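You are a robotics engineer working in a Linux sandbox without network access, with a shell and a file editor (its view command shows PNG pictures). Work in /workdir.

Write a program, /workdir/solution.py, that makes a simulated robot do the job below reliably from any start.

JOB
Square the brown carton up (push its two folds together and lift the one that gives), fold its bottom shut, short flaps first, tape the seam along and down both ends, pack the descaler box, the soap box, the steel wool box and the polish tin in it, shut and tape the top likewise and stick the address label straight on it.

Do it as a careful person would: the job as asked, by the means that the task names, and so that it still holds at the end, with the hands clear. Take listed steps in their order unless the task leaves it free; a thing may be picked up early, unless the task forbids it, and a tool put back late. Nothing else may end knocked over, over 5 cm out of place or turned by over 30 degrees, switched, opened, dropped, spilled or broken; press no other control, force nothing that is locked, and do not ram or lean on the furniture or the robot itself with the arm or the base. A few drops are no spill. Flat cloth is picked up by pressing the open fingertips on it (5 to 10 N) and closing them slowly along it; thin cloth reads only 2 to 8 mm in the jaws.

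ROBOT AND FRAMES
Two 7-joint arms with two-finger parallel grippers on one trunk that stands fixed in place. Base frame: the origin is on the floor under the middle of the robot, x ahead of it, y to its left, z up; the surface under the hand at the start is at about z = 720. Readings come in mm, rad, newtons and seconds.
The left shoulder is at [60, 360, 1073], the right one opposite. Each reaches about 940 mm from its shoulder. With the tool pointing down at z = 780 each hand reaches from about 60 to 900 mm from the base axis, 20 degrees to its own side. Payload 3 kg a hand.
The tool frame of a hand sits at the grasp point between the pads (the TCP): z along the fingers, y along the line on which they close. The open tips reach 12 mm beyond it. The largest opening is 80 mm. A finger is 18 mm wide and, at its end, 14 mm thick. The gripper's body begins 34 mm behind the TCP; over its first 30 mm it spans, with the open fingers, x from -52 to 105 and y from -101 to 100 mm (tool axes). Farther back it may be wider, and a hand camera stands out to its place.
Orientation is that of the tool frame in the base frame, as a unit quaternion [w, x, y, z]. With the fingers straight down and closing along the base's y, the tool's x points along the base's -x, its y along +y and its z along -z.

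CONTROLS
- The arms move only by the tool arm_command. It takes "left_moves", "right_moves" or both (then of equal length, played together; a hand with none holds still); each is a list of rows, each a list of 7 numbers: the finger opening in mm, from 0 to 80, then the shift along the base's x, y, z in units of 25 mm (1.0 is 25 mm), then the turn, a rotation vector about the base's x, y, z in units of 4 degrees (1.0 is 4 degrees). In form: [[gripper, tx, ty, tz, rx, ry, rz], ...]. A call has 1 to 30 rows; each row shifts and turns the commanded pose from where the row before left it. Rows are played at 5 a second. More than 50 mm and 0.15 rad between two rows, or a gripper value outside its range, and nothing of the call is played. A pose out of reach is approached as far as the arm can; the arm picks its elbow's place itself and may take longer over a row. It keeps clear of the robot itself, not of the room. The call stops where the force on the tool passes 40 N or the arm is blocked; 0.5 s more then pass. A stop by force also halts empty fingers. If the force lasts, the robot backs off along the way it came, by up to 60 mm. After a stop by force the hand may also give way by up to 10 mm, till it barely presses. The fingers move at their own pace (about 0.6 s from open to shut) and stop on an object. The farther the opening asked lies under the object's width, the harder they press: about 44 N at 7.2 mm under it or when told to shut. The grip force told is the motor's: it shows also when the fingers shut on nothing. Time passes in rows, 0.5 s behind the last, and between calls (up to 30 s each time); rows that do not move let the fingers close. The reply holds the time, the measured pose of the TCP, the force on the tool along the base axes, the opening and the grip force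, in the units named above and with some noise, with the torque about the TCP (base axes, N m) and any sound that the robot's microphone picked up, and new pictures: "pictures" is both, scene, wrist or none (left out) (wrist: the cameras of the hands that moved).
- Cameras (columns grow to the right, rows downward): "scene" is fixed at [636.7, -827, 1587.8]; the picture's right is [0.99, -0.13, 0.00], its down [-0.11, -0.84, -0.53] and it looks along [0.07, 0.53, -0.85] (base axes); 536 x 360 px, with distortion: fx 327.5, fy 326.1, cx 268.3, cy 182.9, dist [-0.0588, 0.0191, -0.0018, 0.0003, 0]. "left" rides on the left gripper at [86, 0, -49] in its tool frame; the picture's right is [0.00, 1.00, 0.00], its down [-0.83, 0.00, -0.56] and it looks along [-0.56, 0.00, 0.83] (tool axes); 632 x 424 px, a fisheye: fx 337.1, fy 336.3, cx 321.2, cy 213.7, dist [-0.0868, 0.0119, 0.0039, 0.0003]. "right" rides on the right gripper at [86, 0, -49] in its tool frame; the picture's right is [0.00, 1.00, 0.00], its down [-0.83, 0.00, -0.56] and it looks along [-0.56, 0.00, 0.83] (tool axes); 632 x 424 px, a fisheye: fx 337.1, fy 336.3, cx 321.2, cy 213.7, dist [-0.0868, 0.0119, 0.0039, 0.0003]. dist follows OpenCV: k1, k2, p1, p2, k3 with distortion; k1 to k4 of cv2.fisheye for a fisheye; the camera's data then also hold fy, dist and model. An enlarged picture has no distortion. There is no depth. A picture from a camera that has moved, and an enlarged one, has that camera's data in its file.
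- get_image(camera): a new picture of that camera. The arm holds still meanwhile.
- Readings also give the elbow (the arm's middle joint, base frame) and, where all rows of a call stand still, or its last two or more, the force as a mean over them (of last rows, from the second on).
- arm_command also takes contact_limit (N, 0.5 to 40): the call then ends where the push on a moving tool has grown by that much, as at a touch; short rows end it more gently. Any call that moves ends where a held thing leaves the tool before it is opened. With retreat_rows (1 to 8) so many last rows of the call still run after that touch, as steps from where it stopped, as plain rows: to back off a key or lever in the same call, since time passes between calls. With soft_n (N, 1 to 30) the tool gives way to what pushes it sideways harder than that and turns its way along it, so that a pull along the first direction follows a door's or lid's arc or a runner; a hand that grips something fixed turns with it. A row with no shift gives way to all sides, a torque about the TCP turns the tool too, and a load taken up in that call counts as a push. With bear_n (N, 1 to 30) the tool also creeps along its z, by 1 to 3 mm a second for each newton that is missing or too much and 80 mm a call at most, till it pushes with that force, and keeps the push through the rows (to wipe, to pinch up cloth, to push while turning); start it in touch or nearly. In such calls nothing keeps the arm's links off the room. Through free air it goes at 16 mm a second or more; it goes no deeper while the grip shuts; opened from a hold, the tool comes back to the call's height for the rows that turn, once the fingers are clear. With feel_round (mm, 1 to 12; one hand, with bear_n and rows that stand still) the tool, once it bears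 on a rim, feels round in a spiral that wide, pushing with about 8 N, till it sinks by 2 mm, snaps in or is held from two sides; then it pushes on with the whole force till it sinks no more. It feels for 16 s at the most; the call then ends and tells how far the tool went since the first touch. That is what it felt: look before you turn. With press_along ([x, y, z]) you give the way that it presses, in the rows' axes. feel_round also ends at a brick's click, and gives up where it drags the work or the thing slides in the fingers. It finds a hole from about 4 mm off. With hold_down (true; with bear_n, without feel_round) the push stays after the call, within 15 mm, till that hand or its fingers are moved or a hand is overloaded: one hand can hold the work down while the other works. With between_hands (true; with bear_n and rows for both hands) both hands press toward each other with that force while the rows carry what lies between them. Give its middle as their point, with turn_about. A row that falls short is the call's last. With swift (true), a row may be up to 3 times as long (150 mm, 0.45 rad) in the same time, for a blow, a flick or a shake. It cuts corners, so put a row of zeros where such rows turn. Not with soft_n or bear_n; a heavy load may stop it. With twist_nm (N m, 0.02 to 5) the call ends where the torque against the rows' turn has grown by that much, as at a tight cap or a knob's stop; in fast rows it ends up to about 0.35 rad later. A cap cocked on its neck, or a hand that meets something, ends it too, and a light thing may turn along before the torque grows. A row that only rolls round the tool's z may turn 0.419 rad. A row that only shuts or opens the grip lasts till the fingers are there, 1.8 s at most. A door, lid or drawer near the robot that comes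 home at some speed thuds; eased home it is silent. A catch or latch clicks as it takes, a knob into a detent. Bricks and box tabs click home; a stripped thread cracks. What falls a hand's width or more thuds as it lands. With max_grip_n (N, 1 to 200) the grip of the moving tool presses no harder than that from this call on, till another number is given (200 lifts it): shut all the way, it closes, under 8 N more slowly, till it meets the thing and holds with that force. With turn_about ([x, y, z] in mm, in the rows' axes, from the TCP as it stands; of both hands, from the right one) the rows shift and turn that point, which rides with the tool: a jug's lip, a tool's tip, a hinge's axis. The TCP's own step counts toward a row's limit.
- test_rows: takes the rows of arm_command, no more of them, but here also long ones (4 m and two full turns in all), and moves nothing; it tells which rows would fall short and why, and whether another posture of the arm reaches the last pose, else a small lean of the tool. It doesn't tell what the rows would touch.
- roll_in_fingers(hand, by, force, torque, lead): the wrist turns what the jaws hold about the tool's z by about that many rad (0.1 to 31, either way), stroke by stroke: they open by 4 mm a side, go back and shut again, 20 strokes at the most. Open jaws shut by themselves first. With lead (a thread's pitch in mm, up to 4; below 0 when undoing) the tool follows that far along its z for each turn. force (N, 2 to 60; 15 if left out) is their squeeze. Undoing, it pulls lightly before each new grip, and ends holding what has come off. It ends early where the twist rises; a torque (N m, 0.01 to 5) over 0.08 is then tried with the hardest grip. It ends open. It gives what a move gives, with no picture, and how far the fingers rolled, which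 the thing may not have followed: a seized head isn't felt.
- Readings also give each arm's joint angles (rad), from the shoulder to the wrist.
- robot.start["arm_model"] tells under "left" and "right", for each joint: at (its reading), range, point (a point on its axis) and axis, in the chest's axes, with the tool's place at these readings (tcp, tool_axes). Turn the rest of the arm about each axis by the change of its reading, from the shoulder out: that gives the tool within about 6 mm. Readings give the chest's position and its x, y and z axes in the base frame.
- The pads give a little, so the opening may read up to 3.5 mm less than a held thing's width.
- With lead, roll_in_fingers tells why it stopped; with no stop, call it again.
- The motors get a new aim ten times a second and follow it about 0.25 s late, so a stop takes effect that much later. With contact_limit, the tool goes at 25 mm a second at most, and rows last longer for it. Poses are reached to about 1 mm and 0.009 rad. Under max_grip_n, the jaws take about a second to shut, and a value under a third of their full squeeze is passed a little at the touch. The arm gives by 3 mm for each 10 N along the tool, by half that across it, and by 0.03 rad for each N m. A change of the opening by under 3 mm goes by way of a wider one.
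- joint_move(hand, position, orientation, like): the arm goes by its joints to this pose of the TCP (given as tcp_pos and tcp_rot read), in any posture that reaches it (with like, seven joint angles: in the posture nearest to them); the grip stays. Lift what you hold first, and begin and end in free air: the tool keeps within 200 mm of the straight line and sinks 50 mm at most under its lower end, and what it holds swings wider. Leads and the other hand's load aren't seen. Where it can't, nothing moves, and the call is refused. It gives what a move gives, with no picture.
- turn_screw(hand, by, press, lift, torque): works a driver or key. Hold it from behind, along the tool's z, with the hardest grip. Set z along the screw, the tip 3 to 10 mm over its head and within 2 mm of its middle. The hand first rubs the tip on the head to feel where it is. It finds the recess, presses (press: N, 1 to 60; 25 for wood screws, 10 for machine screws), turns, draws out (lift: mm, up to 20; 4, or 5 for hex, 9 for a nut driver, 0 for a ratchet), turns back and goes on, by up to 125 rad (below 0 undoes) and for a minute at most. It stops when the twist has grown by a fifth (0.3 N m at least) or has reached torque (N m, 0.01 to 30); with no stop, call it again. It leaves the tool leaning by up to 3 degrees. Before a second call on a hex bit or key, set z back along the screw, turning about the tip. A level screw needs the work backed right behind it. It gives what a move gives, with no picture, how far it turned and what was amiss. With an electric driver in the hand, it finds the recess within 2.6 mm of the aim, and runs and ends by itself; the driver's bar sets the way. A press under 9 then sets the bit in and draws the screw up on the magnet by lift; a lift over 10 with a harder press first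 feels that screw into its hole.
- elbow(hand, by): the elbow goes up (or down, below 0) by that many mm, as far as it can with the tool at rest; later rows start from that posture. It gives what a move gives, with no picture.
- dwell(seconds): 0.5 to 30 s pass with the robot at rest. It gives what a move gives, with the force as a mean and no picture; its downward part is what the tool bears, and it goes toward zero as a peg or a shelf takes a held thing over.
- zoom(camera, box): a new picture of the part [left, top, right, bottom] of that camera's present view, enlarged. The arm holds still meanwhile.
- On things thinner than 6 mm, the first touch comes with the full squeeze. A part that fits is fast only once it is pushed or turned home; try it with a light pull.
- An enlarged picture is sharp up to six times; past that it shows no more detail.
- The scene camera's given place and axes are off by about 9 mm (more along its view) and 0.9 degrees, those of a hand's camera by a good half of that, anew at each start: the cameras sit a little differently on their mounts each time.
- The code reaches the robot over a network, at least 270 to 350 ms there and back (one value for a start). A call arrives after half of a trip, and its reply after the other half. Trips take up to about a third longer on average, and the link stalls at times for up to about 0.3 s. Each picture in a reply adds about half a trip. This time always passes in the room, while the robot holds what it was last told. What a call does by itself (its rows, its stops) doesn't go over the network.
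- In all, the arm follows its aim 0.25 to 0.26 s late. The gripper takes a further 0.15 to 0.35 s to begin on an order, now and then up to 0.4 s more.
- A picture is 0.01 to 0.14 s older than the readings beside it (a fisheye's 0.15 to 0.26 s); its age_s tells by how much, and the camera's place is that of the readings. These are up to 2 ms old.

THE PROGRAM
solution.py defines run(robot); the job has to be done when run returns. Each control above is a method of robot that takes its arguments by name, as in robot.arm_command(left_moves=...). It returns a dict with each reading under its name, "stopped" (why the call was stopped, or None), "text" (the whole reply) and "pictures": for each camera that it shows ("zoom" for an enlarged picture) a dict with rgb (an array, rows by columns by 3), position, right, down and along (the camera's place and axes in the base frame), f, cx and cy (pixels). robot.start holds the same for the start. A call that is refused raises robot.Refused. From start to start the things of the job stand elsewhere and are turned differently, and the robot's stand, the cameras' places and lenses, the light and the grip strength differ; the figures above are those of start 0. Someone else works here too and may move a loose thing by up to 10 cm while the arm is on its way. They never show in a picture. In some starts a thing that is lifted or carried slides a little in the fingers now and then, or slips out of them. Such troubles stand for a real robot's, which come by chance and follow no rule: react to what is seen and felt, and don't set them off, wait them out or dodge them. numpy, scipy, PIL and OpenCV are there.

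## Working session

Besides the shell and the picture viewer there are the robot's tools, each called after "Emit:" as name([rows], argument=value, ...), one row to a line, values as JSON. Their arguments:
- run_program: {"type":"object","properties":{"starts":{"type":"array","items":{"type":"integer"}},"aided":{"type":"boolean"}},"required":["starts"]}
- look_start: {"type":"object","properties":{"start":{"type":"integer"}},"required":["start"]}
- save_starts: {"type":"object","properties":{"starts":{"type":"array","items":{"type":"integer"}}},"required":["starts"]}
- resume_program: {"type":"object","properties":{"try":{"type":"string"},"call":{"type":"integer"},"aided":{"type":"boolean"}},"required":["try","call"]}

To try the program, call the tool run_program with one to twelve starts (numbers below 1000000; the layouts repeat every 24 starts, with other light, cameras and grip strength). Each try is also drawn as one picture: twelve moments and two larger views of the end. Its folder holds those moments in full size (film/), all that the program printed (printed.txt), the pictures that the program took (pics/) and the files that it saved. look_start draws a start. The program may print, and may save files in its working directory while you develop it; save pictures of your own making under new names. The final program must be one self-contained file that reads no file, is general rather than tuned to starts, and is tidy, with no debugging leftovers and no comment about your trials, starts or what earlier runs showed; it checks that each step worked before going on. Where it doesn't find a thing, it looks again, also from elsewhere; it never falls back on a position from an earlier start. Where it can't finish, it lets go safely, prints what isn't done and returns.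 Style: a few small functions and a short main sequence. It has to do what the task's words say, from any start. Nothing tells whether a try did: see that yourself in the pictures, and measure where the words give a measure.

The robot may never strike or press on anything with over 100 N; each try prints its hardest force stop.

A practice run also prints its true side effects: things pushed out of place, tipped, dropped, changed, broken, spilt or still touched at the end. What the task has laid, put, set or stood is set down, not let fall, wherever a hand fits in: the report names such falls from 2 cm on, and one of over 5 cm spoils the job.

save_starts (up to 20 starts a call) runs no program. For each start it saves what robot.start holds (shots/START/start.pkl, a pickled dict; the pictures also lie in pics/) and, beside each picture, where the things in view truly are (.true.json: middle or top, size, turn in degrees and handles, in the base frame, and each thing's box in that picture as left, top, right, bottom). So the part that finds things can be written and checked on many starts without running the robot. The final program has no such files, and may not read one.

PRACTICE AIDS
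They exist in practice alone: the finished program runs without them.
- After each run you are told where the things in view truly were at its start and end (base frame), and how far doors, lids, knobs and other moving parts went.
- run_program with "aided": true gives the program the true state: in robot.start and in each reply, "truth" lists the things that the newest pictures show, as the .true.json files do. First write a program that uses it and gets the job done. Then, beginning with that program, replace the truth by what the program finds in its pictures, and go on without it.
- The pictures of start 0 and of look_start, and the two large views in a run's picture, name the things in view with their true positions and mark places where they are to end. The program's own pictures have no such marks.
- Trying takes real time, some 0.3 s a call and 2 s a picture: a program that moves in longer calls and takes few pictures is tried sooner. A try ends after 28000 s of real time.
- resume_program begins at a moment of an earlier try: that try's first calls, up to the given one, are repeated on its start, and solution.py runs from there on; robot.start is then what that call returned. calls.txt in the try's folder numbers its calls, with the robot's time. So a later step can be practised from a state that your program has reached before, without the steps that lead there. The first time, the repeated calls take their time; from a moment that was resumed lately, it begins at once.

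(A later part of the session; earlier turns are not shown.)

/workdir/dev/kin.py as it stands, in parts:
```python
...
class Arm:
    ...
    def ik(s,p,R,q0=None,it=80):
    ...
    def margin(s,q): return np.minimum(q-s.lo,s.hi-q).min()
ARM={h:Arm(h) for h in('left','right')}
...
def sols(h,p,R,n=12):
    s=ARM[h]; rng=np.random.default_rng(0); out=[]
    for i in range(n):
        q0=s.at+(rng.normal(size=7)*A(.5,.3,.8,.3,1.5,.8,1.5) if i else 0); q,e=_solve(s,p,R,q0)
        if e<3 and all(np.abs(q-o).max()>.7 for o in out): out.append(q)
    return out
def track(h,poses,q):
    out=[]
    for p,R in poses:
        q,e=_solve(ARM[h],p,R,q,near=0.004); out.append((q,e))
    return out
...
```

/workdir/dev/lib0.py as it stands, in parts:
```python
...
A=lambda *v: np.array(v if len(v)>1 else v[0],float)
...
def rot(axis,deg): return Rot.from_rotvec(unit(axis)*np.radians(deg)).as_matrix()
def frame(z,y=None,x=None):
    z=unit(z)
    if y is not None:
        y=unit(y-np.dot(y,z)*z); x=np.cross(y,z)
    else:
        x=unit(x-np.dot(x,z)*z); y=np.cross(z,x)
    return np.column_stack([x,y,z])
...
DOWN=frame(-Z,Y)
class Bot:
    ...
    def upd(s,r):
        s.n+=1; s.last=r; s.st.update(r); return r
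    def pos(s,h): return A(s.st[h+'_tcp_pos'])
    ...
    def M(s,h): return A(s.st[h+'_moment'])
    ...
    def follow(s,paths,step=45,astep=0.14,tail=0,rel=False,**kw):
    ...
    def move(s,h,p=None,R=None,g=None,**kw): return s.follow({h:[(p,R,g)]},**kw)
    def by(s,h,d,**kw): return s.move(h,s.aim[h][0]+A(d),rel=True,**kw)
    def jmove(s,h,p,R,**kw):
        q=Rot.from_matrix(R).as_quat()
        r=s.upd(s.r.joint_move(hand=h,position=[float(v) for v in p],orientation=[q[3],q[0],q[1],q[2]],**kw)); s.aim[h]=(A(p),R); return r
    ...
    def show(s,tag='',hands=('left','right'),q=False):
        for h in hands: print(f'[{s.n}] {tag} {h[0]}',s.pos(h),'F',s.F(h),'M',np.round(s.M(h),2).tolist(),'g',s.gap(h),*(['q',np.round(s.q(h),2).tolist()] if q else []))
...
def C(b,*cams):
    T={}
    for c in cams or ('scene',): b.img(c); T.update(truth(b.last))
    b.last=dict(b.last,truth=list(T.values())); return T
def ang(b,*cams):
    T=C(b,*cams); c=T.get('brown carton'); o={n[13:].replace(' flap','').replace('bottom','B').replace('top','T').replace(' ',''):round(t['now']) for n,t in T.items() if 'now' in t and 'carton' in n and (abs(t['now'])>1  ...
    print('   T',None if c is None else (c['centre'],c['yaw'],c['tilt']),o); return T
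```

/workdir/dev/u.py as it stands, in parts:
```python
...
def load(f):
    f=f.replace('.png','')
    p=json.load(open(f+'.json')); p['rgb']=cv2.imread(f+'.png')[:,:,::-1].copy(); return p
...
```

Emit:
run_program(starts=[21], aided=true)

```text
start 21: the program ran to its end; ended at 65 s after 33 calls; force stops 0; side effects: none; picture: runs/022_start21/film.png
truly, at the start (base frame, mm): brown carton middle [710.0, -250.0, 722.0], turned -90.0 degrees; descaler box middle [735.0, 70.0, 751.0], turned 0.0 degrees; brown carton inside top [665.0, -250.0, 808.0], turned -90.0 degrees; soap box middle [625.0, 70.0, 742.0], turned 0.0 degrees; steel wool box middle [735.0, -22.0, 747.0], turned 0.0 degrees; polish tin middle [625.0, -22.0, 741.0], turned -90.0 degrees; address label middle [884.0, 25.0, 795.0], turned -90.0 degrees; brown carton back bottom flap middle [616.0, -420.0, 732.0], turned to 0.0 degrees (shut 90.0, open 0.0); brown carton back wall middle [710.0, -420.0, 732.0], turned to 178.0 degrees (shut 90.0, open 0.0); grey board middle [680.0, 25.0, 723.0], turned -90.0 degrees; brown carton front bottom flap middle [616.0, -250.0, 722.0], turned to 0.0 degrees (shut 90.0, open 0.0); brown carton left bottom flap middle [620.0, -215.0, 729.0], turned to 0.0 degrees (shut 90.0, open 0.0); brown carton left wall middle [710.0, -215.0, 729.0], turned to 2.0 degrees (shut 90.0, open 0.0); brown carton back top flap middle [804.0, -420.0, 732.0], turned to 0.0 degrees (shut 90.0, open 0.0); orange t-shirt middle [678.0, 315.0, 751.0]; brown carton front top flap middle [804.0, -250.0, 722.0], turned to 0.0 degrees (shut 90.0, open 0.0)
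truly, at the end (base frame, mm): brown carton middle [612.0, -278.0, 722.0], turned -90.0 degrees; descaler box middle [735.0, 70.0, 751.0], turned 0.0 degrees; brown carton inside top [567.0, -278.0, 808.0], turned -90.0 degrees; soap box middle [625.0, 70.0, 742.0], turned 0.0 degrees; steel wool box middle [735.0, -22.0, 747.0], turned 0.0 degrees; polish tin middle [625.0, -22.0, 741.0], turned -90.0 degrees; address label middle [884.0, 25.0, 795.0], turned -90.0 degrees; brown carton left wall middle [612.0, -239.0, 750.0], turned to 16.6 degrees (shut 90.0, open 0.0); brown carton back wall middle [613.0, -441.0, 774.0], turned to 163.4 degrees (shut 90.0, open 0.0); brown carton left bottom flap middle [522.0, -239.0, 750.0], turned to 0.0 degrees (shut 90.0, open 0.0); brown carton left top flap middle [702.0, -239.0, 750.0], turned to 0.0 degrees (shut 90.0, open 0.0); brown carton back top flap middle [706.0, -441.0, 774.0], turned to 0.0 degrees (shut 90.0, open 0.0); brown carton back bottom flap middle [519.0, -441.0, 774.0], turned to 0.0 degrees (shut 90.0, open 0.0); blue tape gun middle [740.0, -665.0, 749.0], turned 10.0 degrees; brown carton front bottom flap middle [518.0, -279.0, 722.0], turned to 0.1 degrees (shut 90.0, open 0.0); brown carton front top flap middle [706.0, -278.0, 722.0], turned to 0.1 degrees (shut 90.0, open 0.0)
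truly, parts that move: brown carton back bottom flap turns from 90 (shut) to 0 (open) degrees: 0 at the start, 0 to 0 on the way, 0 at the end; brown carton back wall turns from 90 (shut) to 0 (open) degrees: 178 at the start, 127.6 to 178 on the way, 163.4 at the end; brown carton front bottom flap turns from 90 (shut) to 0 (open) degrees: 0 at the start, 0 to 0.1 on the way, 0.1 at the end; brown carton left bottom flap turns from 90 (shut) to 0 (open) degrees: 0 at the start, 0 to 0 on the way, 0 at the end; brown carton left wall turns from 90 (shut) to 0 (open) degrees: 2 at the start, 2 to 52.5 on the way, 16.6 at the end; brown carton back top flap turns from 90 (shut) to 0 (open) degrees: 0 at the start, 0 to 0 on the way, 0 at the end; brown carton front top flap turns from 90 (shut) to 0 (open) degrees: 0 at the start, 0 to 0.1 on the way, 0.1 at the end; brown carton left top flap turns from 90 (shut) to 0 (open) degrees: 0 at the start, 0 to 0 on the way, 0 at the end
[ 710. -250.  722.] -90.0
[ 618. -251.  722.] -90.0
[ 612. -251.  722.] -90.0
  STOP 16 touch
[16] table l [ 609.8 -115.5  732.3] F [-0.8  0.   0.9] M [0.03, -0.01, 0.0] g 0.0
  STOP 18 touch
[18] table r [ 611.4 -566.1  732.2] F [0.1 0.  1.2] M [-0.01, 0.02, -0.03] g 0.0
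  STOP 21 touch
[21] push l [ 609.9 -131.7  733.4] F [ 0.2  0.3 -0.6] M [0.0, 0.03, 0.02] g 0.0
[21] push r [ 611.6 -559.2  737.2] F [ 0.1  0.7 -0.1] M [0.0, 0.0, 0.01] g 0.0
[22] push l [ 612.6 -132.6  733.3] F [-0.1 13.5  0.8] M [0.11, 0.0, -0.01] g 0.0
[22] push r [ 611.6 -559.4  737.4] F [  0.3 -13.7   0.5] M [-0.12, 0.0, 0.07] g 0.0
[23] push l [ 614.3 -133.5  733.2] F [-3.3 30.9  8.2] M [0.25, 0.03, -0.1] g 0.0
[23] push r [ 610.5 -560.   739.8] F [ -0.8 -31.9   0.5] M [-0.28, 0.03, 0.06] g 0.0
[24] push l [ 615.1 -133.7  733.2] F [-2.  34.3  9.4] M [0.28, 0.07, -0.07] g 0.0
[24] push r [ 611.  -560.3  739.7] F [ -0.3 -33.6   0.2] M [-0.29, 0.04, 0.05] g 0.0
[25] 8 l [ 615.4 -133.9  733.2] F [-2.  33.1  8.6] M [0.27, 0.06, -0.08] g 0.0
[25] 8 r [ 611.  -559.1  757. ] F [ -0.9 -30.7   1.4] M [-0.29, 0.02, 0.07] g 0.0
   T ([616.0, -262.0, 722.0], -90.0, 0) {'leftwall': 9, 'backwall': 172}
[27] 48 l [ 612.  -145.   734.8] F [-0.9 10.3  3.6] M [-0.63, -0.05, -0.02] g 0.0
[27] 48 r [ 611.4 -511.   859.5] F [  0.2 -10.6   2.5] M [-0.02, 0.0, 0.04] g 0.0
   T ([613.0, -276.0, 722.0], -90.0, 0) {'leftwall': 52, 'backwall': 128}
[30] back l [ 609.6 -148.1  733.3] F [-0.2  0.4  0.5] M [0.0, -0.02, -0.04] g 0.0
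[30] back r [ 611.1 -573.7  777.8] F [ 1.1 -0.5  0.1] M [0.0, 0.0, -0.03] g 0.0
   T ([612.0, -278.0, 722.0], -90.0, 0) {'leftwall': 17, 'backwall': 163}
None None
```

```bash
cd /workdir; tail -3 runs/022_start21/calls.txt; cp dev/e1.py dev/s12.py; cat > dev/e1.py <<'E'
def run(robot):
    b=Bot(robot); h=Rr; b.grip[L]=0
    b.move(L,(560,100,1000),DOWN)
    F=A(475,-398,722.5); r0=50
    def pose(a,F,dx=17):
        e=rot(X,-a)@-Y; return F+r0*e+A(dx,0,0),frame(X,x=e)
    p,R=pose(16.6,F,-18)
    b.jmove(h,p+A(0,0,150),R,like=[-1.41,1.23,0.56,2.58,2.18,1.39,0.55]); b.show('j',[h],1)
    b.move(h,p,R,16,tail=2); b.show('pre',[h],1); T=C(b,h)
    for n in ('right wall','right bottom flap','back wall','front bottom flap'): print(T.get('brown carton '+n))
    b.move(h,*pose(16.6,F),step=12); b.move(h,g=0,tail=3); b.show('pinch',[h]); ang(b)
    sh=lambda a:F+A(0,-np.interp(a,(20,90),(0,50)),0)
    def go(a0,a1): b.follow({h:[(*pose(a,sh(a)),0) for a in np.linspace(a0,a1,int(abs(a1-a0)/5)+2)[1:]]},rel=True,tail=4); b.show(str(a1),[h],1); ang(b)
    seq=[16.6,50,90,120,130]
    for a0,a1 in zip(seq,seq[1:]): go(a0,a1)
E
cat dev/lib0.py dev/e1.py > solution.py
```

```text
31 62.1 s arm_command
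32 64.1 s arm_command
33 64.4 s get_image
```

Emit:
resume_program(try="runs/022_start21", call=33, aided=true)

```text
start 21: the program ran to its end; ended at 90 s after 15 calls; force stops 0; side effects: parcel right bottom is still touched; picture: runs/023_start21/film.png
truly, at the start (base frame, mm): brown carton middle [710.0, -250.0, 722.0], turned -90.0 degrees; descaler box middle [735.0, 70.0, 751.0], turned 0.0 degrees; brown carton inside top [665.0, -250.0, 808.0], turned -90.0 degrees; soap box middle [625.0, 70.0, 742.0], turned 0.0 degrees; steel wool box middle [735.0, -22.0, 747.0], turned 0.0 degrees; polish tin middle [625.0, -22.0, 741.0], turned -90.0 degrees; address label middle [884.0, 25.0, 795.0], turned -90.0 degrees; brown carton back bottom flap middle [616.0, -420.0, 732.0], turned to 0.0 degrees (shut 90.0, open 0.0); brown carton back wall middle [710.0, -420.0, 732.0], turned to 178.0 degrees (shut 90.0, open 0.0); grey board middle [680.0, 25.0, 723.0], turned -90.0 degrees; brown carton front bottom flap middle [616.0, -250.0, 722.0], turned to 0.0 degrees (shut 90.0, open 0.0); brown carton left bottom flap middle [620.0, -215.0, 729.0], turned to 0.0 degrees (shut 90.0, open 0.0); brown carton left wall middle [710.0, -215.0, 729.0], turned to 2.0 degrees (shut 90.0, open 0.0); brown carton back top flap middle [804.0, -420.0, 732.0], turned to 0.0 degrees (shut 90.0, open 0.0); orange t-shirt middle [678.0, 315.0, 751.0]; brown carton front top flap middle [804.0, -250.0, 722.0], turned to 0.0 degrees (shut 90.0, open 0.0)
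truly, at the end (base frame, mm): brown carton middle [618.0, -328.0, 724.0], turned -91.0 degrees; descaler box middle [735.0, 70.0, 751.0], turned 0.0 degrees; brown carton inside top [570.0, -327.0, 809.0], turned -91.0 degrees; soap box middle [625.0, 70.0, 742.0], turned 0.0 degrees; steel wool box middle [735.0, -22.0, 747.0], turned 0.0 degrees; polish tin middle [625.0, -22.0, 741.0], turned -90.0 degrees; address label middle [884.0, 25.0, 795.0], turned -90.0 degrees; brown carton right bottom flap middle [525.0, -394.0, 789.0], turned to -0.6 degrees (shut 90.0, open 0.0); brown carton front bottom flap middle [524.0, -327.0, 722.0], turned to 2.2 degrees (shut 90.0, open 0.0); brown carton right wall middle [614.0, -395.0, 792.0], turned to 129.9 degrees (shut 90.0, open 0.0); brown carton right top flap middle [704.0, -395.0, 795.0], turned to -0.0 degrees (shut 90.0, open 0.0); brown carton back bottom flap middle [520.0, -218.0, 854.0], turned to 0.4 degrees (shut 90.0, open 0.0); brown carton front top flap middle [711.0, -329.0, 727.0], turned to 0.3 degrees (shut 90.0, open 0.0); brown carton back wall middle [614.0, -219.0, 858.0], turned to 50.1 degrees (shut 90.0, open 0.0); brown carton left bottom flap middle [527.0, -151.0, 786.0], turned to 0.0 degrees (shut 90.0, open 0.0); brown carton left wall middle [617.0, -152.0, 790.0], turned to 129.9 degrees (shut 90.0, open 0.0)
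truly, parts that move: brown carton back bottom flap turns from 90 (shut) to 0 (open) degrees: 0 at the start, 0 to 0.5 on the way, 0.4 at the end; brown carton back wall turns from 90 (shut) to 0 (open) degrees: 178 at the start, 50.1 to 178 on the way, 50.1 at the end; brown carton front bottom flap turns from 90 (shut) to 0 (open) degrees: 0 at the start, 0 to 2.2 on the way, 2.2 at the end; brown carton left bottom flap turns from 90 (shut) to 0 (open) degrees: 0 at the start, 0 to 0 on the way, 0 at the end; brown carton left wall turns from 90 (shut) to 0 (open) degrees: 2 at the start, 2 to 129.9 on the way, 129.9 at the end; brown carton back top flap turns from 90 (shut) to 0 (open) degrees: 0 at the start, 0 to 0 on the way, 0 at the end; brown carton front top flap turns from 90 (shut) to 0 (open) degrees: 0 at the start, 0 to 0.3 on the way, 0.3 at the end; brown carton left top flap turns from 90 (shut) to 0 (open) degrees: 0 at the start, 0 to 0 on the way, 0 at the end
[2] j r [ 457.1 -446.1  886.5] F [0.8 0.6 0.5] M [-0.02, -0.02, -0.01] g 0.2 q [-1.85, 0.7, 1.05, 2.91, 2.36, 1.22, 0.77]
[3] pre r [ 456.7 -445.1  738.5] F [-0.3 -0.1  0.4] M [0.0, -0.02, 0.01] g 15.9 q [-1.52, 1.17, 0.54, 2.59, 2.08, 1.33, 0.6]
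{'name': 'brown carton right wall', 'centre': [612.0, -480.0, 743.0], 'moves': 'turns', 'axis': [-1.0, 0.01, 0.0], 'pivot': [613.0, -397.0, 723.0], 'now': 14.3, 'shut_open': [90.0, 0.0]}
{'name': 'brown carton right bottom flap', 'centre': [522.0, -479.0, 743.0], 'handles': [[488.0, -452.0, 736.0]], 'moves': 'turns', 'axis': [0.01, 0.97, -0.25], 'pivot': [565.0, -479.0, 743.0], 'now': -0.0, 'shut_open': [90.0, 0.0]}
{'name': 'brown carton back wall', 'centre': [613.0, -442.0, 768.0], 'moves': 'turns', 'axis': [-1.0, 0.01, 0.0], 'pivot': [611.0, -562.0, 766.0], 'now': 165.7, 'shut_open': [90.0, 0.0]}
{'name': 'brown carton front bottom flap', 'centre': [521.0, -276.0, 722.0], 'handles': [[487.0, -236.0, 722.0]], 'moves': 'turns', 'axis': [0.01, 1.0, 0.0], 'pivot': [564.0, -276.0, 722.0], 'now': 0.1, 'shut_open': [90.0, 0.0]}
[6] pinch r [ 492.2 -446.6  736.4] F [-0.6  0.5  0.6] M [0.03, 0.0, -0.03] g 3.1
   T ([616.0, -277.0, 722.0], -90.0, 0) {'rightwall': 17, 'backwall': 163, 'leftwall': 17}
[8] 50 r [ 491.4 -452.4  759.7] F [-0.6  0.1  2.9] M [0.34, -0.15, 0.11] g 3.1 q [-1.4, 1.05, 0.58, 2.58, 2.22, 1.37, 0.11]
   T ([617.0, -297.0, 722.0], -91.0, 0) {'rightB': -1, 'rightwall': 49, 'backwall': 131, 'leftwall': 49}
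[10] 90 r [ 492.8 -446.9  773.4] F [-1.2  1.8  6.5] M [0.36, -0.31, 0.16] g 3.2 q [-1.28, 0.95, 0.54, 2.62, 2.3, 1.47, -0.52]
   T ([619.0, -323.0, 723.0], -91.0, 1) {'rightB': -2, 'rightwall': 88, 'frontB': 1, 'backwall': 92}
[12] 120 r [ 492.  -422.5  767.4] F [0.7 1.2 5. ] M [0.12, -0.21, 0.07] g 3.0 q [-1.14, 0.95, 0.48, 2.64, 2.37, 1.57, -1.06]
   T ([618.0, -327.0, 723.0], -91.0, 2) {'rightB': -1, 'frontB': 2, 'rightwall': 120, 'backwall': 60, 'leftwall': 120}
[14] 130 r [ 491.9 -415.4  761.9] F [0.4 1.4 5.2] M [-0.01, -0.28, -0.12] g 3.0 q [-1.09, 0.96, 0.46, 2.63, 2.4, 1.61, -1.23]
   T ([618.0, -328.0, 724.0], -91.0, 2) {'frontB': 2, 'rightwall': 130, 'backwall': 50, 'leftwall': 130}
```

```bash
cd /workdir; tail -2 runs/023_start21/calls.txt; cp dev/e1.py dev/s3.py; cat > /tmp/a.py <<'E'
import sys; sys.path.insert(0,'/workdir/dev')
from kin import *
q=A(-1.28,0.95,0.54,2.62,2.3,1.47,-0.52)
for cam in (-1,1):
  R=frame(X,x=cam*Y); P=[(A(460,-330,890),R)]
  q0=track('right',[(A(450,-420,890),rot(X,-t*cam)@frame(X,x=Z)) for t in range(0,91,15)],q)[-1][0]
  for yaw in (90,-90):
    pp=[(A(495,-330,890),R),(A(495,-330,1000),R)]+[(A(495,-330,1000)+(A(640,-320,985)+rot(Z,yaw)@X*85-A(495,-330,1000))*t,rot(Z,yaw*t)@rot(Y,90*t)@R) for t in np.linspace(0,1,10)]
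    o=track('right',pp,q0); print(cam,yaw,[round(e) for _,e in o],[round(ARM['right'].margin(a),2) for a,_ in o],np.round(o[0][0],2).tolist(),np.round(o[-1][0],2).tolist(),pp[-1][1][:,0])
E
python3 /tmp/a.py
```

```text
47 89.2 s arm_command
48 89.5 s get_image
-1 90 [0, 0, 0, 23, 0, 0, 0, 0, 42, 98, 142, 171] [np.float64(0.2), np.float64(0.01), np.float64(0.01), np.float64(0.0), np.float64(0.12), np.float64(0.37), np.float64(0.37), np.float64(0.04), np.float64(0.0), np.float64(0.0), np.float64(0.0), np.float64(0.0)] [-1.78, 1.37, 1.01, 2.84, 2.48, 1.12, 0.39] [-0.03, 0.44, 0.33, 1.8, 2.86, -0.58, 0.45] [ 1. -0.  0.]
-1 -90 [0, 0, 0, 41, 99, 166, 239, 316, 395, 465, 526, 572] [np.float64(0.2), np.float64(0.01), np.float64(0.01), np.float64(0.0), np.float64(0.0), np.float64(0.0), np.float64(0.0), np.float64(0.0), np.float64(0.0), np.float64(0.0), np.float64(0.0), np.float64(0.0)] [-1.78, 1.37, 1.01, 2.84, 2.48, 1.12, 0.39] [-2.25, 1.73, 0.7, 3.04, 2.86, 1.38, 0.88] [-1. -0.  0.]
1 90 [0, 0, 0, 23, 0, 0, 0, 0, 0, 0, 0, 0] [np.float64(0.19), np.float64(0.0), np.float64(0.01), np.float64(0.0), np.float64(0.13), np.float64(0.47), np.float64(0.5), np.float64(0.53), np.float64(0.65), np.float64(0.81), np.float64(0.91), np.float64(0.92)] [-1.74, 1.32, 1.02, 2.84, 2.49, 1.16, -2.7] [-1.85, -0.54, 1.95, 1.97, 0.59, 1.04, -0.18] [-1.  0.  0.]
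1 -90 [0, 0, 0, 41, 99, 166, 239, 316, 395, 465, 526, 572] [np.float64(0.19), np.float64(0.0), np.float64(0.01), np.float64(0.0), np.float64(0.0), np.float64(0.0), np.float64(0.0), np.float64(0.0), np.float64(0.0), np.float64(0.0), np.float64(0.0), np.float64(0.0)] [-1.74, 1.32, 1.02, 2.84, 2.49, 1.16, -2.7] [-2.25, 1.73, 0.7, 3.04, 2.86, 1.38, -2.26] [1. 0. 0.]
```

```bash
cd /workdir; cat > /tmp/a.py <<'E'
import sys; sys.path.insert(0,'/workdir/dev')
from kin import *
a=ARM['right']
for yc in (-330,-450):
 for xe in (480,530):
  for beta in (0,30):
   for cam in (-1,1):
    z=rot(Z,beta)@X; R=frame(z,x=cam*np.cross(Z,z)); p0=A(xe+18,yc,892)
    for yaw in (90,-90):
      p1=A(640,-320,975)+rot(Z,yaw)@X*85
      pp=[(p0-45*z,R),(p0,R),(p0+A(30,0,40),R)]+[(p0+A(30,0,40)+(p1-p0-A(30,0,0))*t,rot(Z,yaw*t)@rot(Y,90*t)@R) for t in np.linspace(0,1,8)[1:]]
      best=None
      for q in sols('right',*pp[-1],n=3):
        o=track('right',pp[::-1],q); e=max(e for _,e in o); m=min(a.margin(k) for k,_ in o)
        if e<3 and (best is None or m>best[0]): best=(m,o[-1][0],q)
      if best and best[0]>.1: print(yc,xe,beta,cam,yaw,round(best[0],2),np.round(best[1],2).tolist(),np.round(best[2],2).tolist())
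E
time python3 /tmp/a.py
```

```text
-330 480 30 1 90 0.14 [-0.53, 0.23, 0.12, 2.9, 2.2, 1.54, -1.57] [0.06, 0.54, 0.16, 1.42, 0.03, 1.7, 0.21]
-330 530 30 1 90 0.27 [-0.54, 0.28, 0.19, 2.77, 2.26, 1.47, -1.53] [0.06, 0.54, 0.16, 1.42, 0.03, 1.7, 0.21]
-450 480 30 1 90 0.31 [-0.64, 0.3, -0.12, 2.73, 1.86, 1.57, -1.45] [0.06, 0.54, 0.16, 1.42, 0.03, 1.7, 0.21]
-450 530 30 1 90 0.41 [-0.64, 0.34, -0.02, 2.62, 1.96, 1.51, -1.41] [0.06, 0.54, 0.16, 1.42, 0.03, 1.7, 0.21]
real	0m10.533s
user	0m10.630s
sys	0m0.088s
```

```bash
cd /workdir; cat > dev/e1.py <<'E'
def run(robot):
    b=Bot(robot); h=Rr; b.grip[L]=0; b.grip[h]=0
    F=A(475,-448,722.5); r0=50
    def pose(a,F,dx=17):
        e=rot(X,-a)@-Y; return F+r0*e+A(dx,0,0),frame(X,x=e)
    def go(a0,a1): b.follow({h:[(*pose(a,F),0) for a in np.linspace(a0,a1,int(abs(a1-a0)/5)+2)[1:]]},rel=True,tail=4); b.show(str(a1),[h]); ang(b)
    b.aim[h]=pose(130,F)
    go(130,133); b.upd(robot.dwell(seconds=16)); b.show('held',[h]); go(133,89)
    F=F+A(45,-30,0); b.move(h,*pose(89,F),rel=True,step=15)
    b.move(h,g=25,tail=2); b.by(h,(-45,0,0)); T=ang(b)
    t=T['brown carton back bottom flap']; print(t); c=A(t['centre'])
    z=rot(Z,30)@X; R=frame(z,x=np.cross(Z,z)); p0=c+A(-42.5+14,0,0)
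    b.by(h,(-15,0,60)); b.jmove(h,p0-60*z,R,like=[-0.6,0.3,0.1,2.7,2.1,1.5,-1.5]); b.move(h,g=40); b.show('j',[h],1)
    b.move(h,p0,R,step=15); b.move(h,g=0,tail=3); b.show('pinch',[h]); ang(b)
    p1=A(640,-320,720+272-14+25)+Y*85
    b.by(h,(10,0,50),tail=3); b.show('up',[h]); ang(b); pa=b.aim[h][0]
    b.follow({h:[(pa+(p1-pa)*t+Z*60*np.sin(np.pi*t),rot(Z,90*t)@rot(Y,90*t)@R,0) for t in np.linspace(0,1,22)[1:]]},tail=3); b.show('over',[h],1); ang(b)
    b.by(h,(0,0,-40),contact_limit=5); b.show('down',[h],1); ang(b)
E
cat dev/lib0.py dev/e1.py > solution.py
```

```text
(no output)
```

Emit:
resume_program(try="runs/023_start21", call=48, aided=true)

```text
start 21: the program ran to its end; ended at 138 s after 21 calls; force stops 0; side effects: parcel back bottom is still touched; picture: runs/024_start21/film.png
truly, at the start (base frame, mm): brown carton middle [710.0, -250.0, 722.0], turned -90.0 degrees; descaler box middle [735.0, 70.0, 751.0], turned 0.0 degrees; brown carton inside top [665.0, -250.0, 808.0], turned -90.0 degrees; soap box middle [625.0, 70.0, 742.0], turned 0.0 degrees; steel wool box middle [735.0, -22.0, 747.0], turned 0.0 degrees; polish tin middle [625.0, -22.0, 741.0], turned -90.0 degrees; address label middle [884.0, 25.0, 795.0], turned -90.0 degrees; brown carton back bottom flap middle [616.0, -420.0, 732.0], turned to 0.0 degrees (shut 90.0, open 0.0); brown carton back wall middle [710.0, -420.0, 732.0], turned to 178.0 degrees (shut 90.0, open 0.0); grey board middle [680.0, 25.0, 723.0], turned -90.0 degrees; brown carton front bottom flap middle [616.0, -250.0, 722.0], turned to 0.0 degrees (shut 90.0, open 0.0); brown carton left bottom flap middle [620.0, -215.0, 729.0], turned to 0.0 degrees (shut 90.0,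 open 0.0); brown carton left wall middle [710.0, -215.0, 729.0], turned to 2.0 degrees (shut 90.0, open 0.0); brown carton back top flap middle [804.0, -420.0, 732.0], turned to 0.0 degrees (shut 90.0, open 0.0); orange t-shirt middle [678.0, 315.0, 751.0]; brown carton front top flap middle [804.0, -250.0, 722.0], turned to 0.0 degrees (shut 90.0, open 0.0)
truly, at the end (base frame, mm): brown carton middle [623.0, -408.0, 859.0], turned 0.0 degrees; descaler box middle [735.0, 70.0, 751.0], turned 0.0 degrees; brown carton inside top [625.0, -321.0, 903.0], turned 0.0 degrees; soap box middle [625.0, 70.0, 742.0], turned 0.0 degrees; steel wool box middle [735.0, -22.0, 747.0], turned 0.0 degrees; polish tin middle [625.0, -22.0, 741.0], turned -90.0 degrees; address label middle [884.0, 25.0, 795.0], turned -90.0 degrees; brown carton back bottom flap middle [638.0, -235.0, 953.0], turned to -0.4 degrees (shut 90.0, open 0.0); brown carton back wall middle [636.0, -235.0, 859.0], turned to 94.1 degrees (shut 90.0, open 0.0); brown carton right bottom flap middle [753.0, -323.0, 946.0], turned to 0.9 degrees (shut 90.0, open 0.0); brown carton left bottom flap middle [510.0, -321.0, 951.0], turned to 0.0 degrees (shut 90.0, open 0.0); brown carton front bottom flap middle [625.0, -407.0, 952.0], turned to 1.2 degrees (shut 90.0, open 0.0); brown carton right wall middle [752.0, -322.0, 856.0], turned to 85.9 degrees (shut 90.0, open 0.0); brown carton left wall middle [508.0, -321.0, 861.0], turned to 85.9 degrees (shut 90.0, open 0.0); brown carton back top flap middle [635.0, -235.0, 765.0], turned to -0.0 degrees (shut 90.0, open 0.0); brown carton right top flap middle [750.0, -322.0, 767.0], turned to -0.0 degrees (shut 90.0, open 0.0)
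truly, parts that move: brown carton back bottom flap turns from 90 (shut) to 0 (open) degrees: 0 at the start, -3.1 to 1.8 on the way, -0.4 at the end; brown carton back wall turns from 90 (shut) to 0 (open) degrees: 178 at the start, 46.7 to 178 on the way, 94.1 at the end; brown carton front bottom flap turns from 90 (shut) to 0 (open) degrees: 0 at the start, 0 to 2.3 on the way, 1.2 at the end; brown carton left bottom flap turns from 90 (shut) to 0 (open) degrees: 0 at the start, 0 to 0 on the way, 0 at the end; brown carton left wall turns from 90 (shut) to 0 (open) degrees: 2 at the start, 2 to 133.3 on the way, 85.9 at the end; brown carton back top flap turns from 90 (shut) to 0 (open) degrees: 0 at the start, 0 to 0 on the way, -0 at the end; brown carton front top flap turns from 90 (shut) to 0 (open) degrees: 0 at the start, 0 to 0.4 on the way, 0.4 at the end; brown carton left top flap turns from 90 (shut) to 0 (open) degrees: 0 at the start, 0 to 0 on the way, 0 at the end
[1] 133 r [ 492. -414.  760.] F [-0.5  2.5  5. ] M [0.03, -0.29, 0.06] g 3.3
   T ([615.0, -328.0, 724.0], -91.0, 2) {'frontB': 2, 'rightwall': 133, 'backwall': 47, 'leftwall': 133}
[3] held r [ 492.2 -414.4  759.8] F [-0.8  0.4  4.5] M [-0.05, -0.24, -0.03] g 3.3
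[4] 89 r [ 492.4 -448.6  773.5] F [-0.6 -0.9  0.8] M [-0.06, -0.02, -0.1] g 3.3
   T ([614.0, -327.0, 723.0], -90.0, 1) {'frontB': 1, 'backwall': 91, 'leftwall': 89}
   T ([657.0, -355.0, 722.0], -89.0, 0) {'frontB': 1, 'backwall': 91, 'leftwall': 89}
{'name': 'brown carton back bottom flap', 'centre': [563.0, -361.0, 895.0], 'handles': [[529.0, -400.0, 895.0]], 'moves': 'turns', 'axis': [0.02, -1.0, 0.0], 'pivot': [607.0, -360.0, 895.0], 'now': 0.0, 'shut_open': [90.0, 0.0]}
[12] j r [ 482.4 -391.   895.2] F [-0.1  0.6  0.4] M [-0.01, -0.01, 0.0] g 40.0 q [-0.59, 0.25, 0.09, 2.8, 2.11, 1.51, -1.51]
[14] pinch r [ 534.9 -361.5  894.9] F [ 0.  -0.5 -0.5] M [-0.02, -0.09, 0.03] g 3.2
   T ([657.0, -355.0, 722.0], -89.0, 0) {'backwall': 91, 'frontB': 1, 'leftwall': 89}
[16] up r [ 545.3 -360.4  944.3] F [-0.5 -0.1 -1.4] M [-0.01, 0.12, 0.02] g 3.2
   T ([662.0, -355.0, 769.0], -89.0, 2) {'backB': 2, 'backwall': 92, 'frontB': 1, 'leftwall': 88}
[18] over r [ 640.  -235.3 1003.4] F [ 0.3  0.  -1. ] M [0.07, -0.03, 0.0] g 3.3 q [-0.05, 0.55, 0.29, 1.44, -0.03, 1.67, 0.25]
   T ([625.0, -405.0, 871.0], -1.0, 87) {'backB': -3, 'backwall': 93, 'frontB': 1, 'leftwall': 87}
  STOP 20 touch
[20] down r [ 639.5 -234.7  981.3] F [ 0.7  0.3 -1.5] M [0.01, -0.14, 0.03] g 2.9 q [-0.04, 0.57, 0.29, 1.47, -0.04, 1.63, 0.26]
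   T ([623.0, -408.0, 859.0], 0.0, 90) {'backwall': 94, 'frontB': 1, 'leftwall': 86}
```

```bash
cd /workdir; tail -2 runs/024_start21/calls.txt; cp dev/e1.py dev/s4.py; cat > dev/e1.py <<'E'
def run(robot):
    b=Bot(robot); h=Rr; b.grip[L]=0; b.grip[h]=0
    b.by(h,(0,0,-2.5),tail=3); b.show('0',[h])
    H=A(640,-235,909); p0,R0=b.aim[h]
    def pose(a): r=rot(X,a); return H+r@(p0-H),r@R0
    def go(a0,a1):
        b.follow({h:[(*pose(a),0) for a in np.linspace(a0,a1,int(abs(a1-a0)/4)+2)[1:]]},rel=True,tail=5)
        F=b.F(h); M=b.M(h)+np.cross(b.pos(h)-H,F)/1000; print(a1,F,np.round(M,2).tolist()); ang(b)
    seq=[0,5,10,20,30,42,30,20,10,0]
    for a0,a1 in zip(seq,seq[1:]): go(a0,a1)
E
cat dev/lib0.py dev/e1.py > solution.py
```

```text
68 137.3 s arm_command
69 137.6 s get_image
```

Emit:
resume_program(try="runs/024_start21", call=69, aided=true)

```text
start 21: the program ran to its end; ended at 165 s after 19 calls; force stops 0; side effects: parcel back bottom is still touched; picture: runs/025_start21/film.png
truly, at the start (base frame, mm): brown carton middle [710.0, -250.0, 722.0], turned -90.0 degrees; descaler box middle [735.0, 70.0, 751.0], turned 0.0 degrees; brown carton inside top [665.0, -250.0, 808.0], turned -90.0 degrees; soap box middle [625.0, 70.0, 742.0], turned 0.0 degrees; steel wool box middle [735.0, -22.0, 747.0], turned 0.0 degrees; polish tin middle [625.0, -22.0, 741.0], turned -90.0 degrees; address label middle [884.0, 25.0, 795.0], turned -90.0 degrees; brown carton back bottom flap middle [616.0, -420.0, 732.0], turned to 0.0 degrees (shut 90.0, open 0.0); brown carton back wall middle [710.0, -420.0, 732.0], turned to 178.0 degrees (shut 90.0, open 0.0); grey board middle [680.0, 25.0, 723.0], turned -90.0 degrees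; brown carton front bottom flap middle [616.0, -250.0, 722.0], turned to 0.0 degrees (shut 90.0, open 0.0); brown carton left bottom flap middle [620.0, -215.0, 729.0], turned to 0.0 degrees (shut 90.0, open 0.0); brown carton left wall middle [710.0, -215.0, 729.0], turned to 2.0 degrees (shut 90.0, open 0.0); brown carton back top flap middle [804.0, -420.0, 732.0], turned to 0.0 degrees (shut 90.0, open 0.0); orange t-shirt middle [678.0, 315.0, 751.0]; brown carton front top flap middle [804.0, -250.0, 722.0], turned to 0.0 degrees (shut 90.0, open 0.0)
truly, at the end (base frame, mm): brown carton middle [622.0, -407.0, 860.0], turned 0.0 degrees; descaler box middle [735.0, 70.0, 751.0], turned 0.0 degrees; brown carton inside top [622.0, -320.0, 903.0], turned 0.0 degrees; soap box middle [625.0, 70.0, 742.0], turned 0.0 degrees; steel wool box middle [735.0, -22.0, 747.0], turned 0.0 degrees; polish tin middle [625.0, -22.0, 741.0], turned -90.0 degrees; address label middle [884.0, 25.0, 795.0], turned -90.0 degrees; brown carton back bottom flap middle [640.0, -234.0, 951.0], turned to 1.8 degrees (shut 90.0, open 0.0); brown carton back wall middle [639.0, -235.0, 857.0], turned to 95.9 degrees (shut 90.0, open 0.0); brown carton right bottom flap middle [754.0, -320.0, 948.0], turned to -1.5 degrees (shut 90.0, open 0.0); brown carton left bottom flap middle [509.0, -319.0, 949.0], turned to 0.0 degrees (shut 90.0, open 0.0); brown carton front bottom flap middle [622.0, -407.0, 954.0], turned to -1.4 degrees (shut 90.0, open 0.0); brown carton right wall middle [752.0, -321.0, 858.0], turned to 84.1 degrees (shut 90.0, open 0.0); brown carton left wall middle [509.0, -321.0, 859.0], turned to 84.1 degrees (shut 90.0, open 0.0); brown carton back top flap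 middle [639.0, -236.0, 763.0], turned to -0.6 degrees (shut 90.0, open 0.0); brown carton right top flap middle [752.0, -323.0, 768.0], turned to -0.0 degrees (shut 90.0, open 0.0)
truly, parts that move: brown carton back bottom flap turns from 90 (shut) to 0 (open) degrees: 0 at the start, -3.1 to 38.6 on the way, 1.8 at the end; brown carton back wall turns from 90 (shut) to 0 (open) degrees: 178 at the start, 46.7 to 178 on the way, 95.9 at the end; brown carton front bottom flap turns from 90 (shut) to 0 (open) degrees: 0 at the start, -8.6 to 2.2 on the way, -1.4 at the end; brown carton left bottom flap turns from 90 (shut) to 0 (open) degrees: 0 at the start, 0 to 0 on the way, 0 at the end; brown carton left wall turns from 90 (shut) to 0 (open) degrees: 2 at the start, 2 to 133.3 on the way, 84.1 at the end; brown carton back top flap turns from 90 (shut) to 0 (open) degrees: 0 at the start, -0.6 to 1.5 on the way, -0.6 at the end; brown carton front top flap turns from 90 (shut) to 0 (open) degrees: 0 at the start, -0.2 to 1 on the way, 0.9 at the end; brown carton right bottom flap turns from 90 (shut) to 0 (open) degrees: -0.8 at the start, -2 to 1 on the way, -1.5 at the end
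[1] 0 r [ 639.9 -235.1  981.6] F [-1.3 -0.6  4.2] M [0.02, -0.17, 0.02] g 3.3
5 [-2.  -0.4  4.8] [-0.12, -0.45, 0.02]
   T ([624.0, -409.0, 858.0], 0.0, 90) {'backB': 4, 'backwall': 95, 'frontB': 1, 'leftwall': 85}
10 [-0.1 -0.1  2.9] [-0.22, -0.34, 0.07]
   T ([624.0, -409.0, 858.0], 0.0, 90) {'backB': 9, 'backwall': 95, 'frontB': 1, 'leftwall': 85}
20 [0.3 1.1 2. ] [-0.43, -0.38, 0.02]
   T ([623.0, -410.0, 857.0], 1.0, 90) {'backB': 18, 'backwall': 96, 'frontB': 1, 'leftwall': 84}
30 [ 0.4 -1.1  3.3] [-0.35, -0.36, 0.01]
   T ([623.0, -409.0, 857.0], 1.0, 90) {'backB': 28, 'backwall': 96, 'frontB': 1, 'leftwall': 84}
42 [-0.2  0.3  7.2] [-1.28, -0.29, 0.07]
   T ([622.0, -409.0, 856.0], 0.0, 89) {'backB': 39, 'backwall': 96, 'rightB': -2, 'frontB': -9, 'leftwall': 84}
30 [-0.3  0.1  3.9] [-0.21, -0.33, 0.01]
   T ([623.0, -407.0, 856.0], 0.0, 90) {'backB': 29, 'backwall': 96, 'rightB': -2, 'frontB': -1, 'leftwall': 84, 'backT': 2}
20 [-1.6  0.2  3.9] [-0.08, -0.34, 0.02]
   T ([622.0, -408.0, 857.0], 0.0, 90) {'backB': 20, 'backwall': 96, 'rightB': -2, 'frontB': -1, 'leftwall': 84}
10 [-2.   0.8  3.6] [0.09, -0.29, -0.01]
   T ([621.0, -407.0, 857.0], 0.0, 90) {'backB': 10, 'backwall': 96, 'rightB': -2, 'frontB': -1, 'leftwall': 84}
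0 [-1.9  0.2  4.2] [0.18, -0.32, 0.02]
   T ([622.0, -407.0, 860.0], 0.0, 91) {'backB': 2, 'backwall': 96, 'rightB': -2, 'frontB': -1, 'leftwall': 84}
```

```bash
cd /workdir
cat > /tmp/a.py <<'E'
import sys,json; sys.path.insert(0,'/workdir/dev')
from kin import *
for s in range(22):
    T={}
    for c in ('right','left','scene'):
        d=json.load(open(f'/workdir/shots/{s}/pics/000_{c}.true.json'))
        T.update({t['name']:t for t in (d if isinstance(d,list) else d['things'])})
    o=[]
    for n in ('descaler box','soap box','steel wool box','polish tin','address label'):
        if n not in T: o.append('   ?'); continue
        c=A(T[n]['centre']); d=np.linalg.norm(c+A(0,0,207)-A(60,-360,1073)); o.append(f"{n[:3]}({c[0]:.0f},{c[1]:.0f},{T[n]['yaw']:.0f}) {d:.0f}")
    g=T.get('grey board'); 
    e=None if g is None else min((A(g['centre'])+rot(Z,g['yaw'])@A(i*85,j*110,0))[1] for i in(-1,1) for j in(-1,1))
    print(s,' '.join(o),'edge',None if e is None else round(e))
for p in [(735,70,750),(700,70,750),(750,0,750),(780,-50,750),(800,-100,750)]:
    print(p,np.linalg.norm(A(p)+A(0,0,207)-A(60,-360,1073)).round(),[round(ARM['right'].ik(A(p),rot(Z,a)@DOWN)[1]) for a in (-90,0,90)])
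E
python3 /tmp/a.py
```

```text
0 des(629,-163,173) 613 soa(738,-177,173) 713 ste(641,-71,173) 660 pol(750,-85,83) 753 add(875,-74,-79) 867 edge -223
1 des(615,-31,-170) 655 soa(723,-12,-170) 759 ste(599,60,-170) 694 pol(708,79,100) 793 add(858,61,-79) 905 edge -80
2 des(725,60,4) 795 soa(616,52,4) 703 ste(732,-32,4) 757 pol(622,-40,-86) 659 add(860,22,-71) 889 edge -81
3 des(702,74,78) 783 soa(678,-33,78) 710 ste(792,54,78) 849 pol(768,-53,-12) 782 add(907,71,-84) 953 edge -114
4 des(725,-41,4) 746 soa(615,-49,4) 648 ste(732,-132,4) 720 pol(622,-141,-86) 616 add(874,-74,-97) 866 edge None
5 des(751,84,-14) 829 soa(644,111,-14) 760 ste(728,-5,-14) 766 pol(622,22,-104) 691 add(869,77,-90) 922 edge -55
6 des(701,-45,-98) 723 soa(717,64,-98) 792 ste(610,-31,-98) 652 pol(626,78,172) 727 add(852,66,-94) 902 edge -105
7 des(736,135,-3) 846 soa(627,141,-3) 767 ste(731,43,-3) 792 pol(621,50,-93) 706 add(863,94,-87) 925 edge 2
8 des(734,75,-5) 810 soa(625,84,-5) 729 ste(727,-17,-5) 759 pol(617,-8,-95) 671 add(864,68,-89) 914 edge -60
9 des(737,139,-5) 849 soa(627,148,-5) 771 ste(729,48,-5) 793 pol(620,56,-95) 709 add(857,102,-89) 924 edge 5
10 des(753,75,0) 826 soa(643,76,0) 738 ste(753,-17,0) 782 pol(643,-16,-90) 688 add(873,31,-83) 905 edge -55
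11 des(741,-46,12) 759 soa(633,-69,12) 655 ste(760,-137,12) 744 pol(652,-159,-78) 638 add(893,-43,-113) 894 edge -208
12 des(634,-58,-170) 659 soa(743,-40,-170) 764 ste(619,32,-170) 693 pol(727,51,100) 793 add(872,68,-108) 921 edge -108
13 des(739,72,-2) 813 soa(629,75,-2) 727 ste(736,-20,-2) 766 pol(626,-17,-92) 674 add(882,62,-100) 927 edge -60
14 des(663,-60,-166) 683 soa(770,-34,-166) 791 ste(641,29,-166) 709 pol(748,55,104) 813 add(892,43,-87) 927 edge -112
15 des(769,17,2) 811 soa(659,13,2) 716 ste(772,-75,2) 776 pol(662,-79,-88) 676 add(889,58,-88) 931 edge -119
16 des(749,-57,-97) 761 soa(762,52,-97) 823 ste(658,-46,-97) 686 pol(671,63,173) 754 add(879,39,-76) 914 edge None
17 des(772,-13,-2) 800 soa(662,-8,-2) 708 ste(768,-105,-2) 762 pol(659,-100,-92) 665 add(902,-50,-100) 900 edge None
18 des(712,7,-10) 757 soa(604,26,-10) 678 ste(697,-84,-10) 704 pol(588,-65,-100) 618 add(847,-78,-79) 839 edge -131
19 des(745,51,-16) 807 soa(639,81,-16) 738 ste(720,-37,-16) 744 pol(614,-8,-106) 668 add(902,50,-97) 939 edge -89
20 des(735,70,0) 809 soa(625,70,0) 721 ste(735,-22,0) 764 pol(625,-22,-90) 670 add(884,25,-90) 912 edge -60
21 des(735,70,0) 809 soa(625,70,0) 721 ste(735,-22,0) 764 pol(625,-22,-90) 670 add(884,25,-90) 912 edge -60
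(735, 70, 750) 809.0 [3, 3, 3]
(700, 70, 750) 780.0 [1, 0, 0]
(750, 0, 750) 787.0 [0, 0, 0]
(780, -50, 750) 792.0 [0, 0, 0]
(800, -100, 750) 793.0 [0, 0, 0]
```

```bash
cd /workdir; cat > dev/e1.py <<'E'
def run(robot):
    b=Bot(robot); h=Rr; b.grip[L]=0; b.grip[h]=0
    z=b.R(h)[:,2]; b.move(h,g=30,tail=2); b.by(h,-60*z)
    R=frame(-Z,x=Y); b.move(h,(630,-347,1090),R,0); b.show('up',[h],1)
    for n,s in (('right',1),('left',-1)):
        T=ang(b); t=T[f'brown carton {n} bottom flap']; H=A(t['pivot']); print(H); H[1]-=26.5
        b.move(h,H+A(0,0,85+12+12),R); b.by(h,(0,0,-25),contact_limit=4); b.show('touch',[h]); 
        top=b.pos(h); b.by(h,(0,0,-3.5),tail=3); b.show('press',[h]); top=b.aim[h][0]
        def P(a):
            r=np.interp(a,(50,90),(85,68)); t=np.radians(a)
            return top+A(-s*(r*np.sin(t)+(14 if a>90 else 14*max(0,a-60)/30)),0,np.interp(a,(70,90),(85,68))*np.cos(t)-85+np.interp(a,(10,35),(0,3)))
        def go(a0,a1): b.follow({h:[(P(a),R,0) for a in np.linspace(a0,a1,int(abs(a1-a0)/4)+2)[1:]]},rel=True,tail=3); b.show(str(a1),[h]); ang(b)
        seq=[0,15,35,60,90,120]
        for a0,a1 in zip(seq,seq[1:]): go(a0,a1)
        if s<0: b.upd(robot.dwell(seconds=15))
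        b.by(h,(0,0,150),step=20); ang(b)
    b.upd(robot.dwell(seconds=15)); ang(b)
E
cat dev/lib0.py dev/e1.py > solution.py
```

```text
(no output)
```

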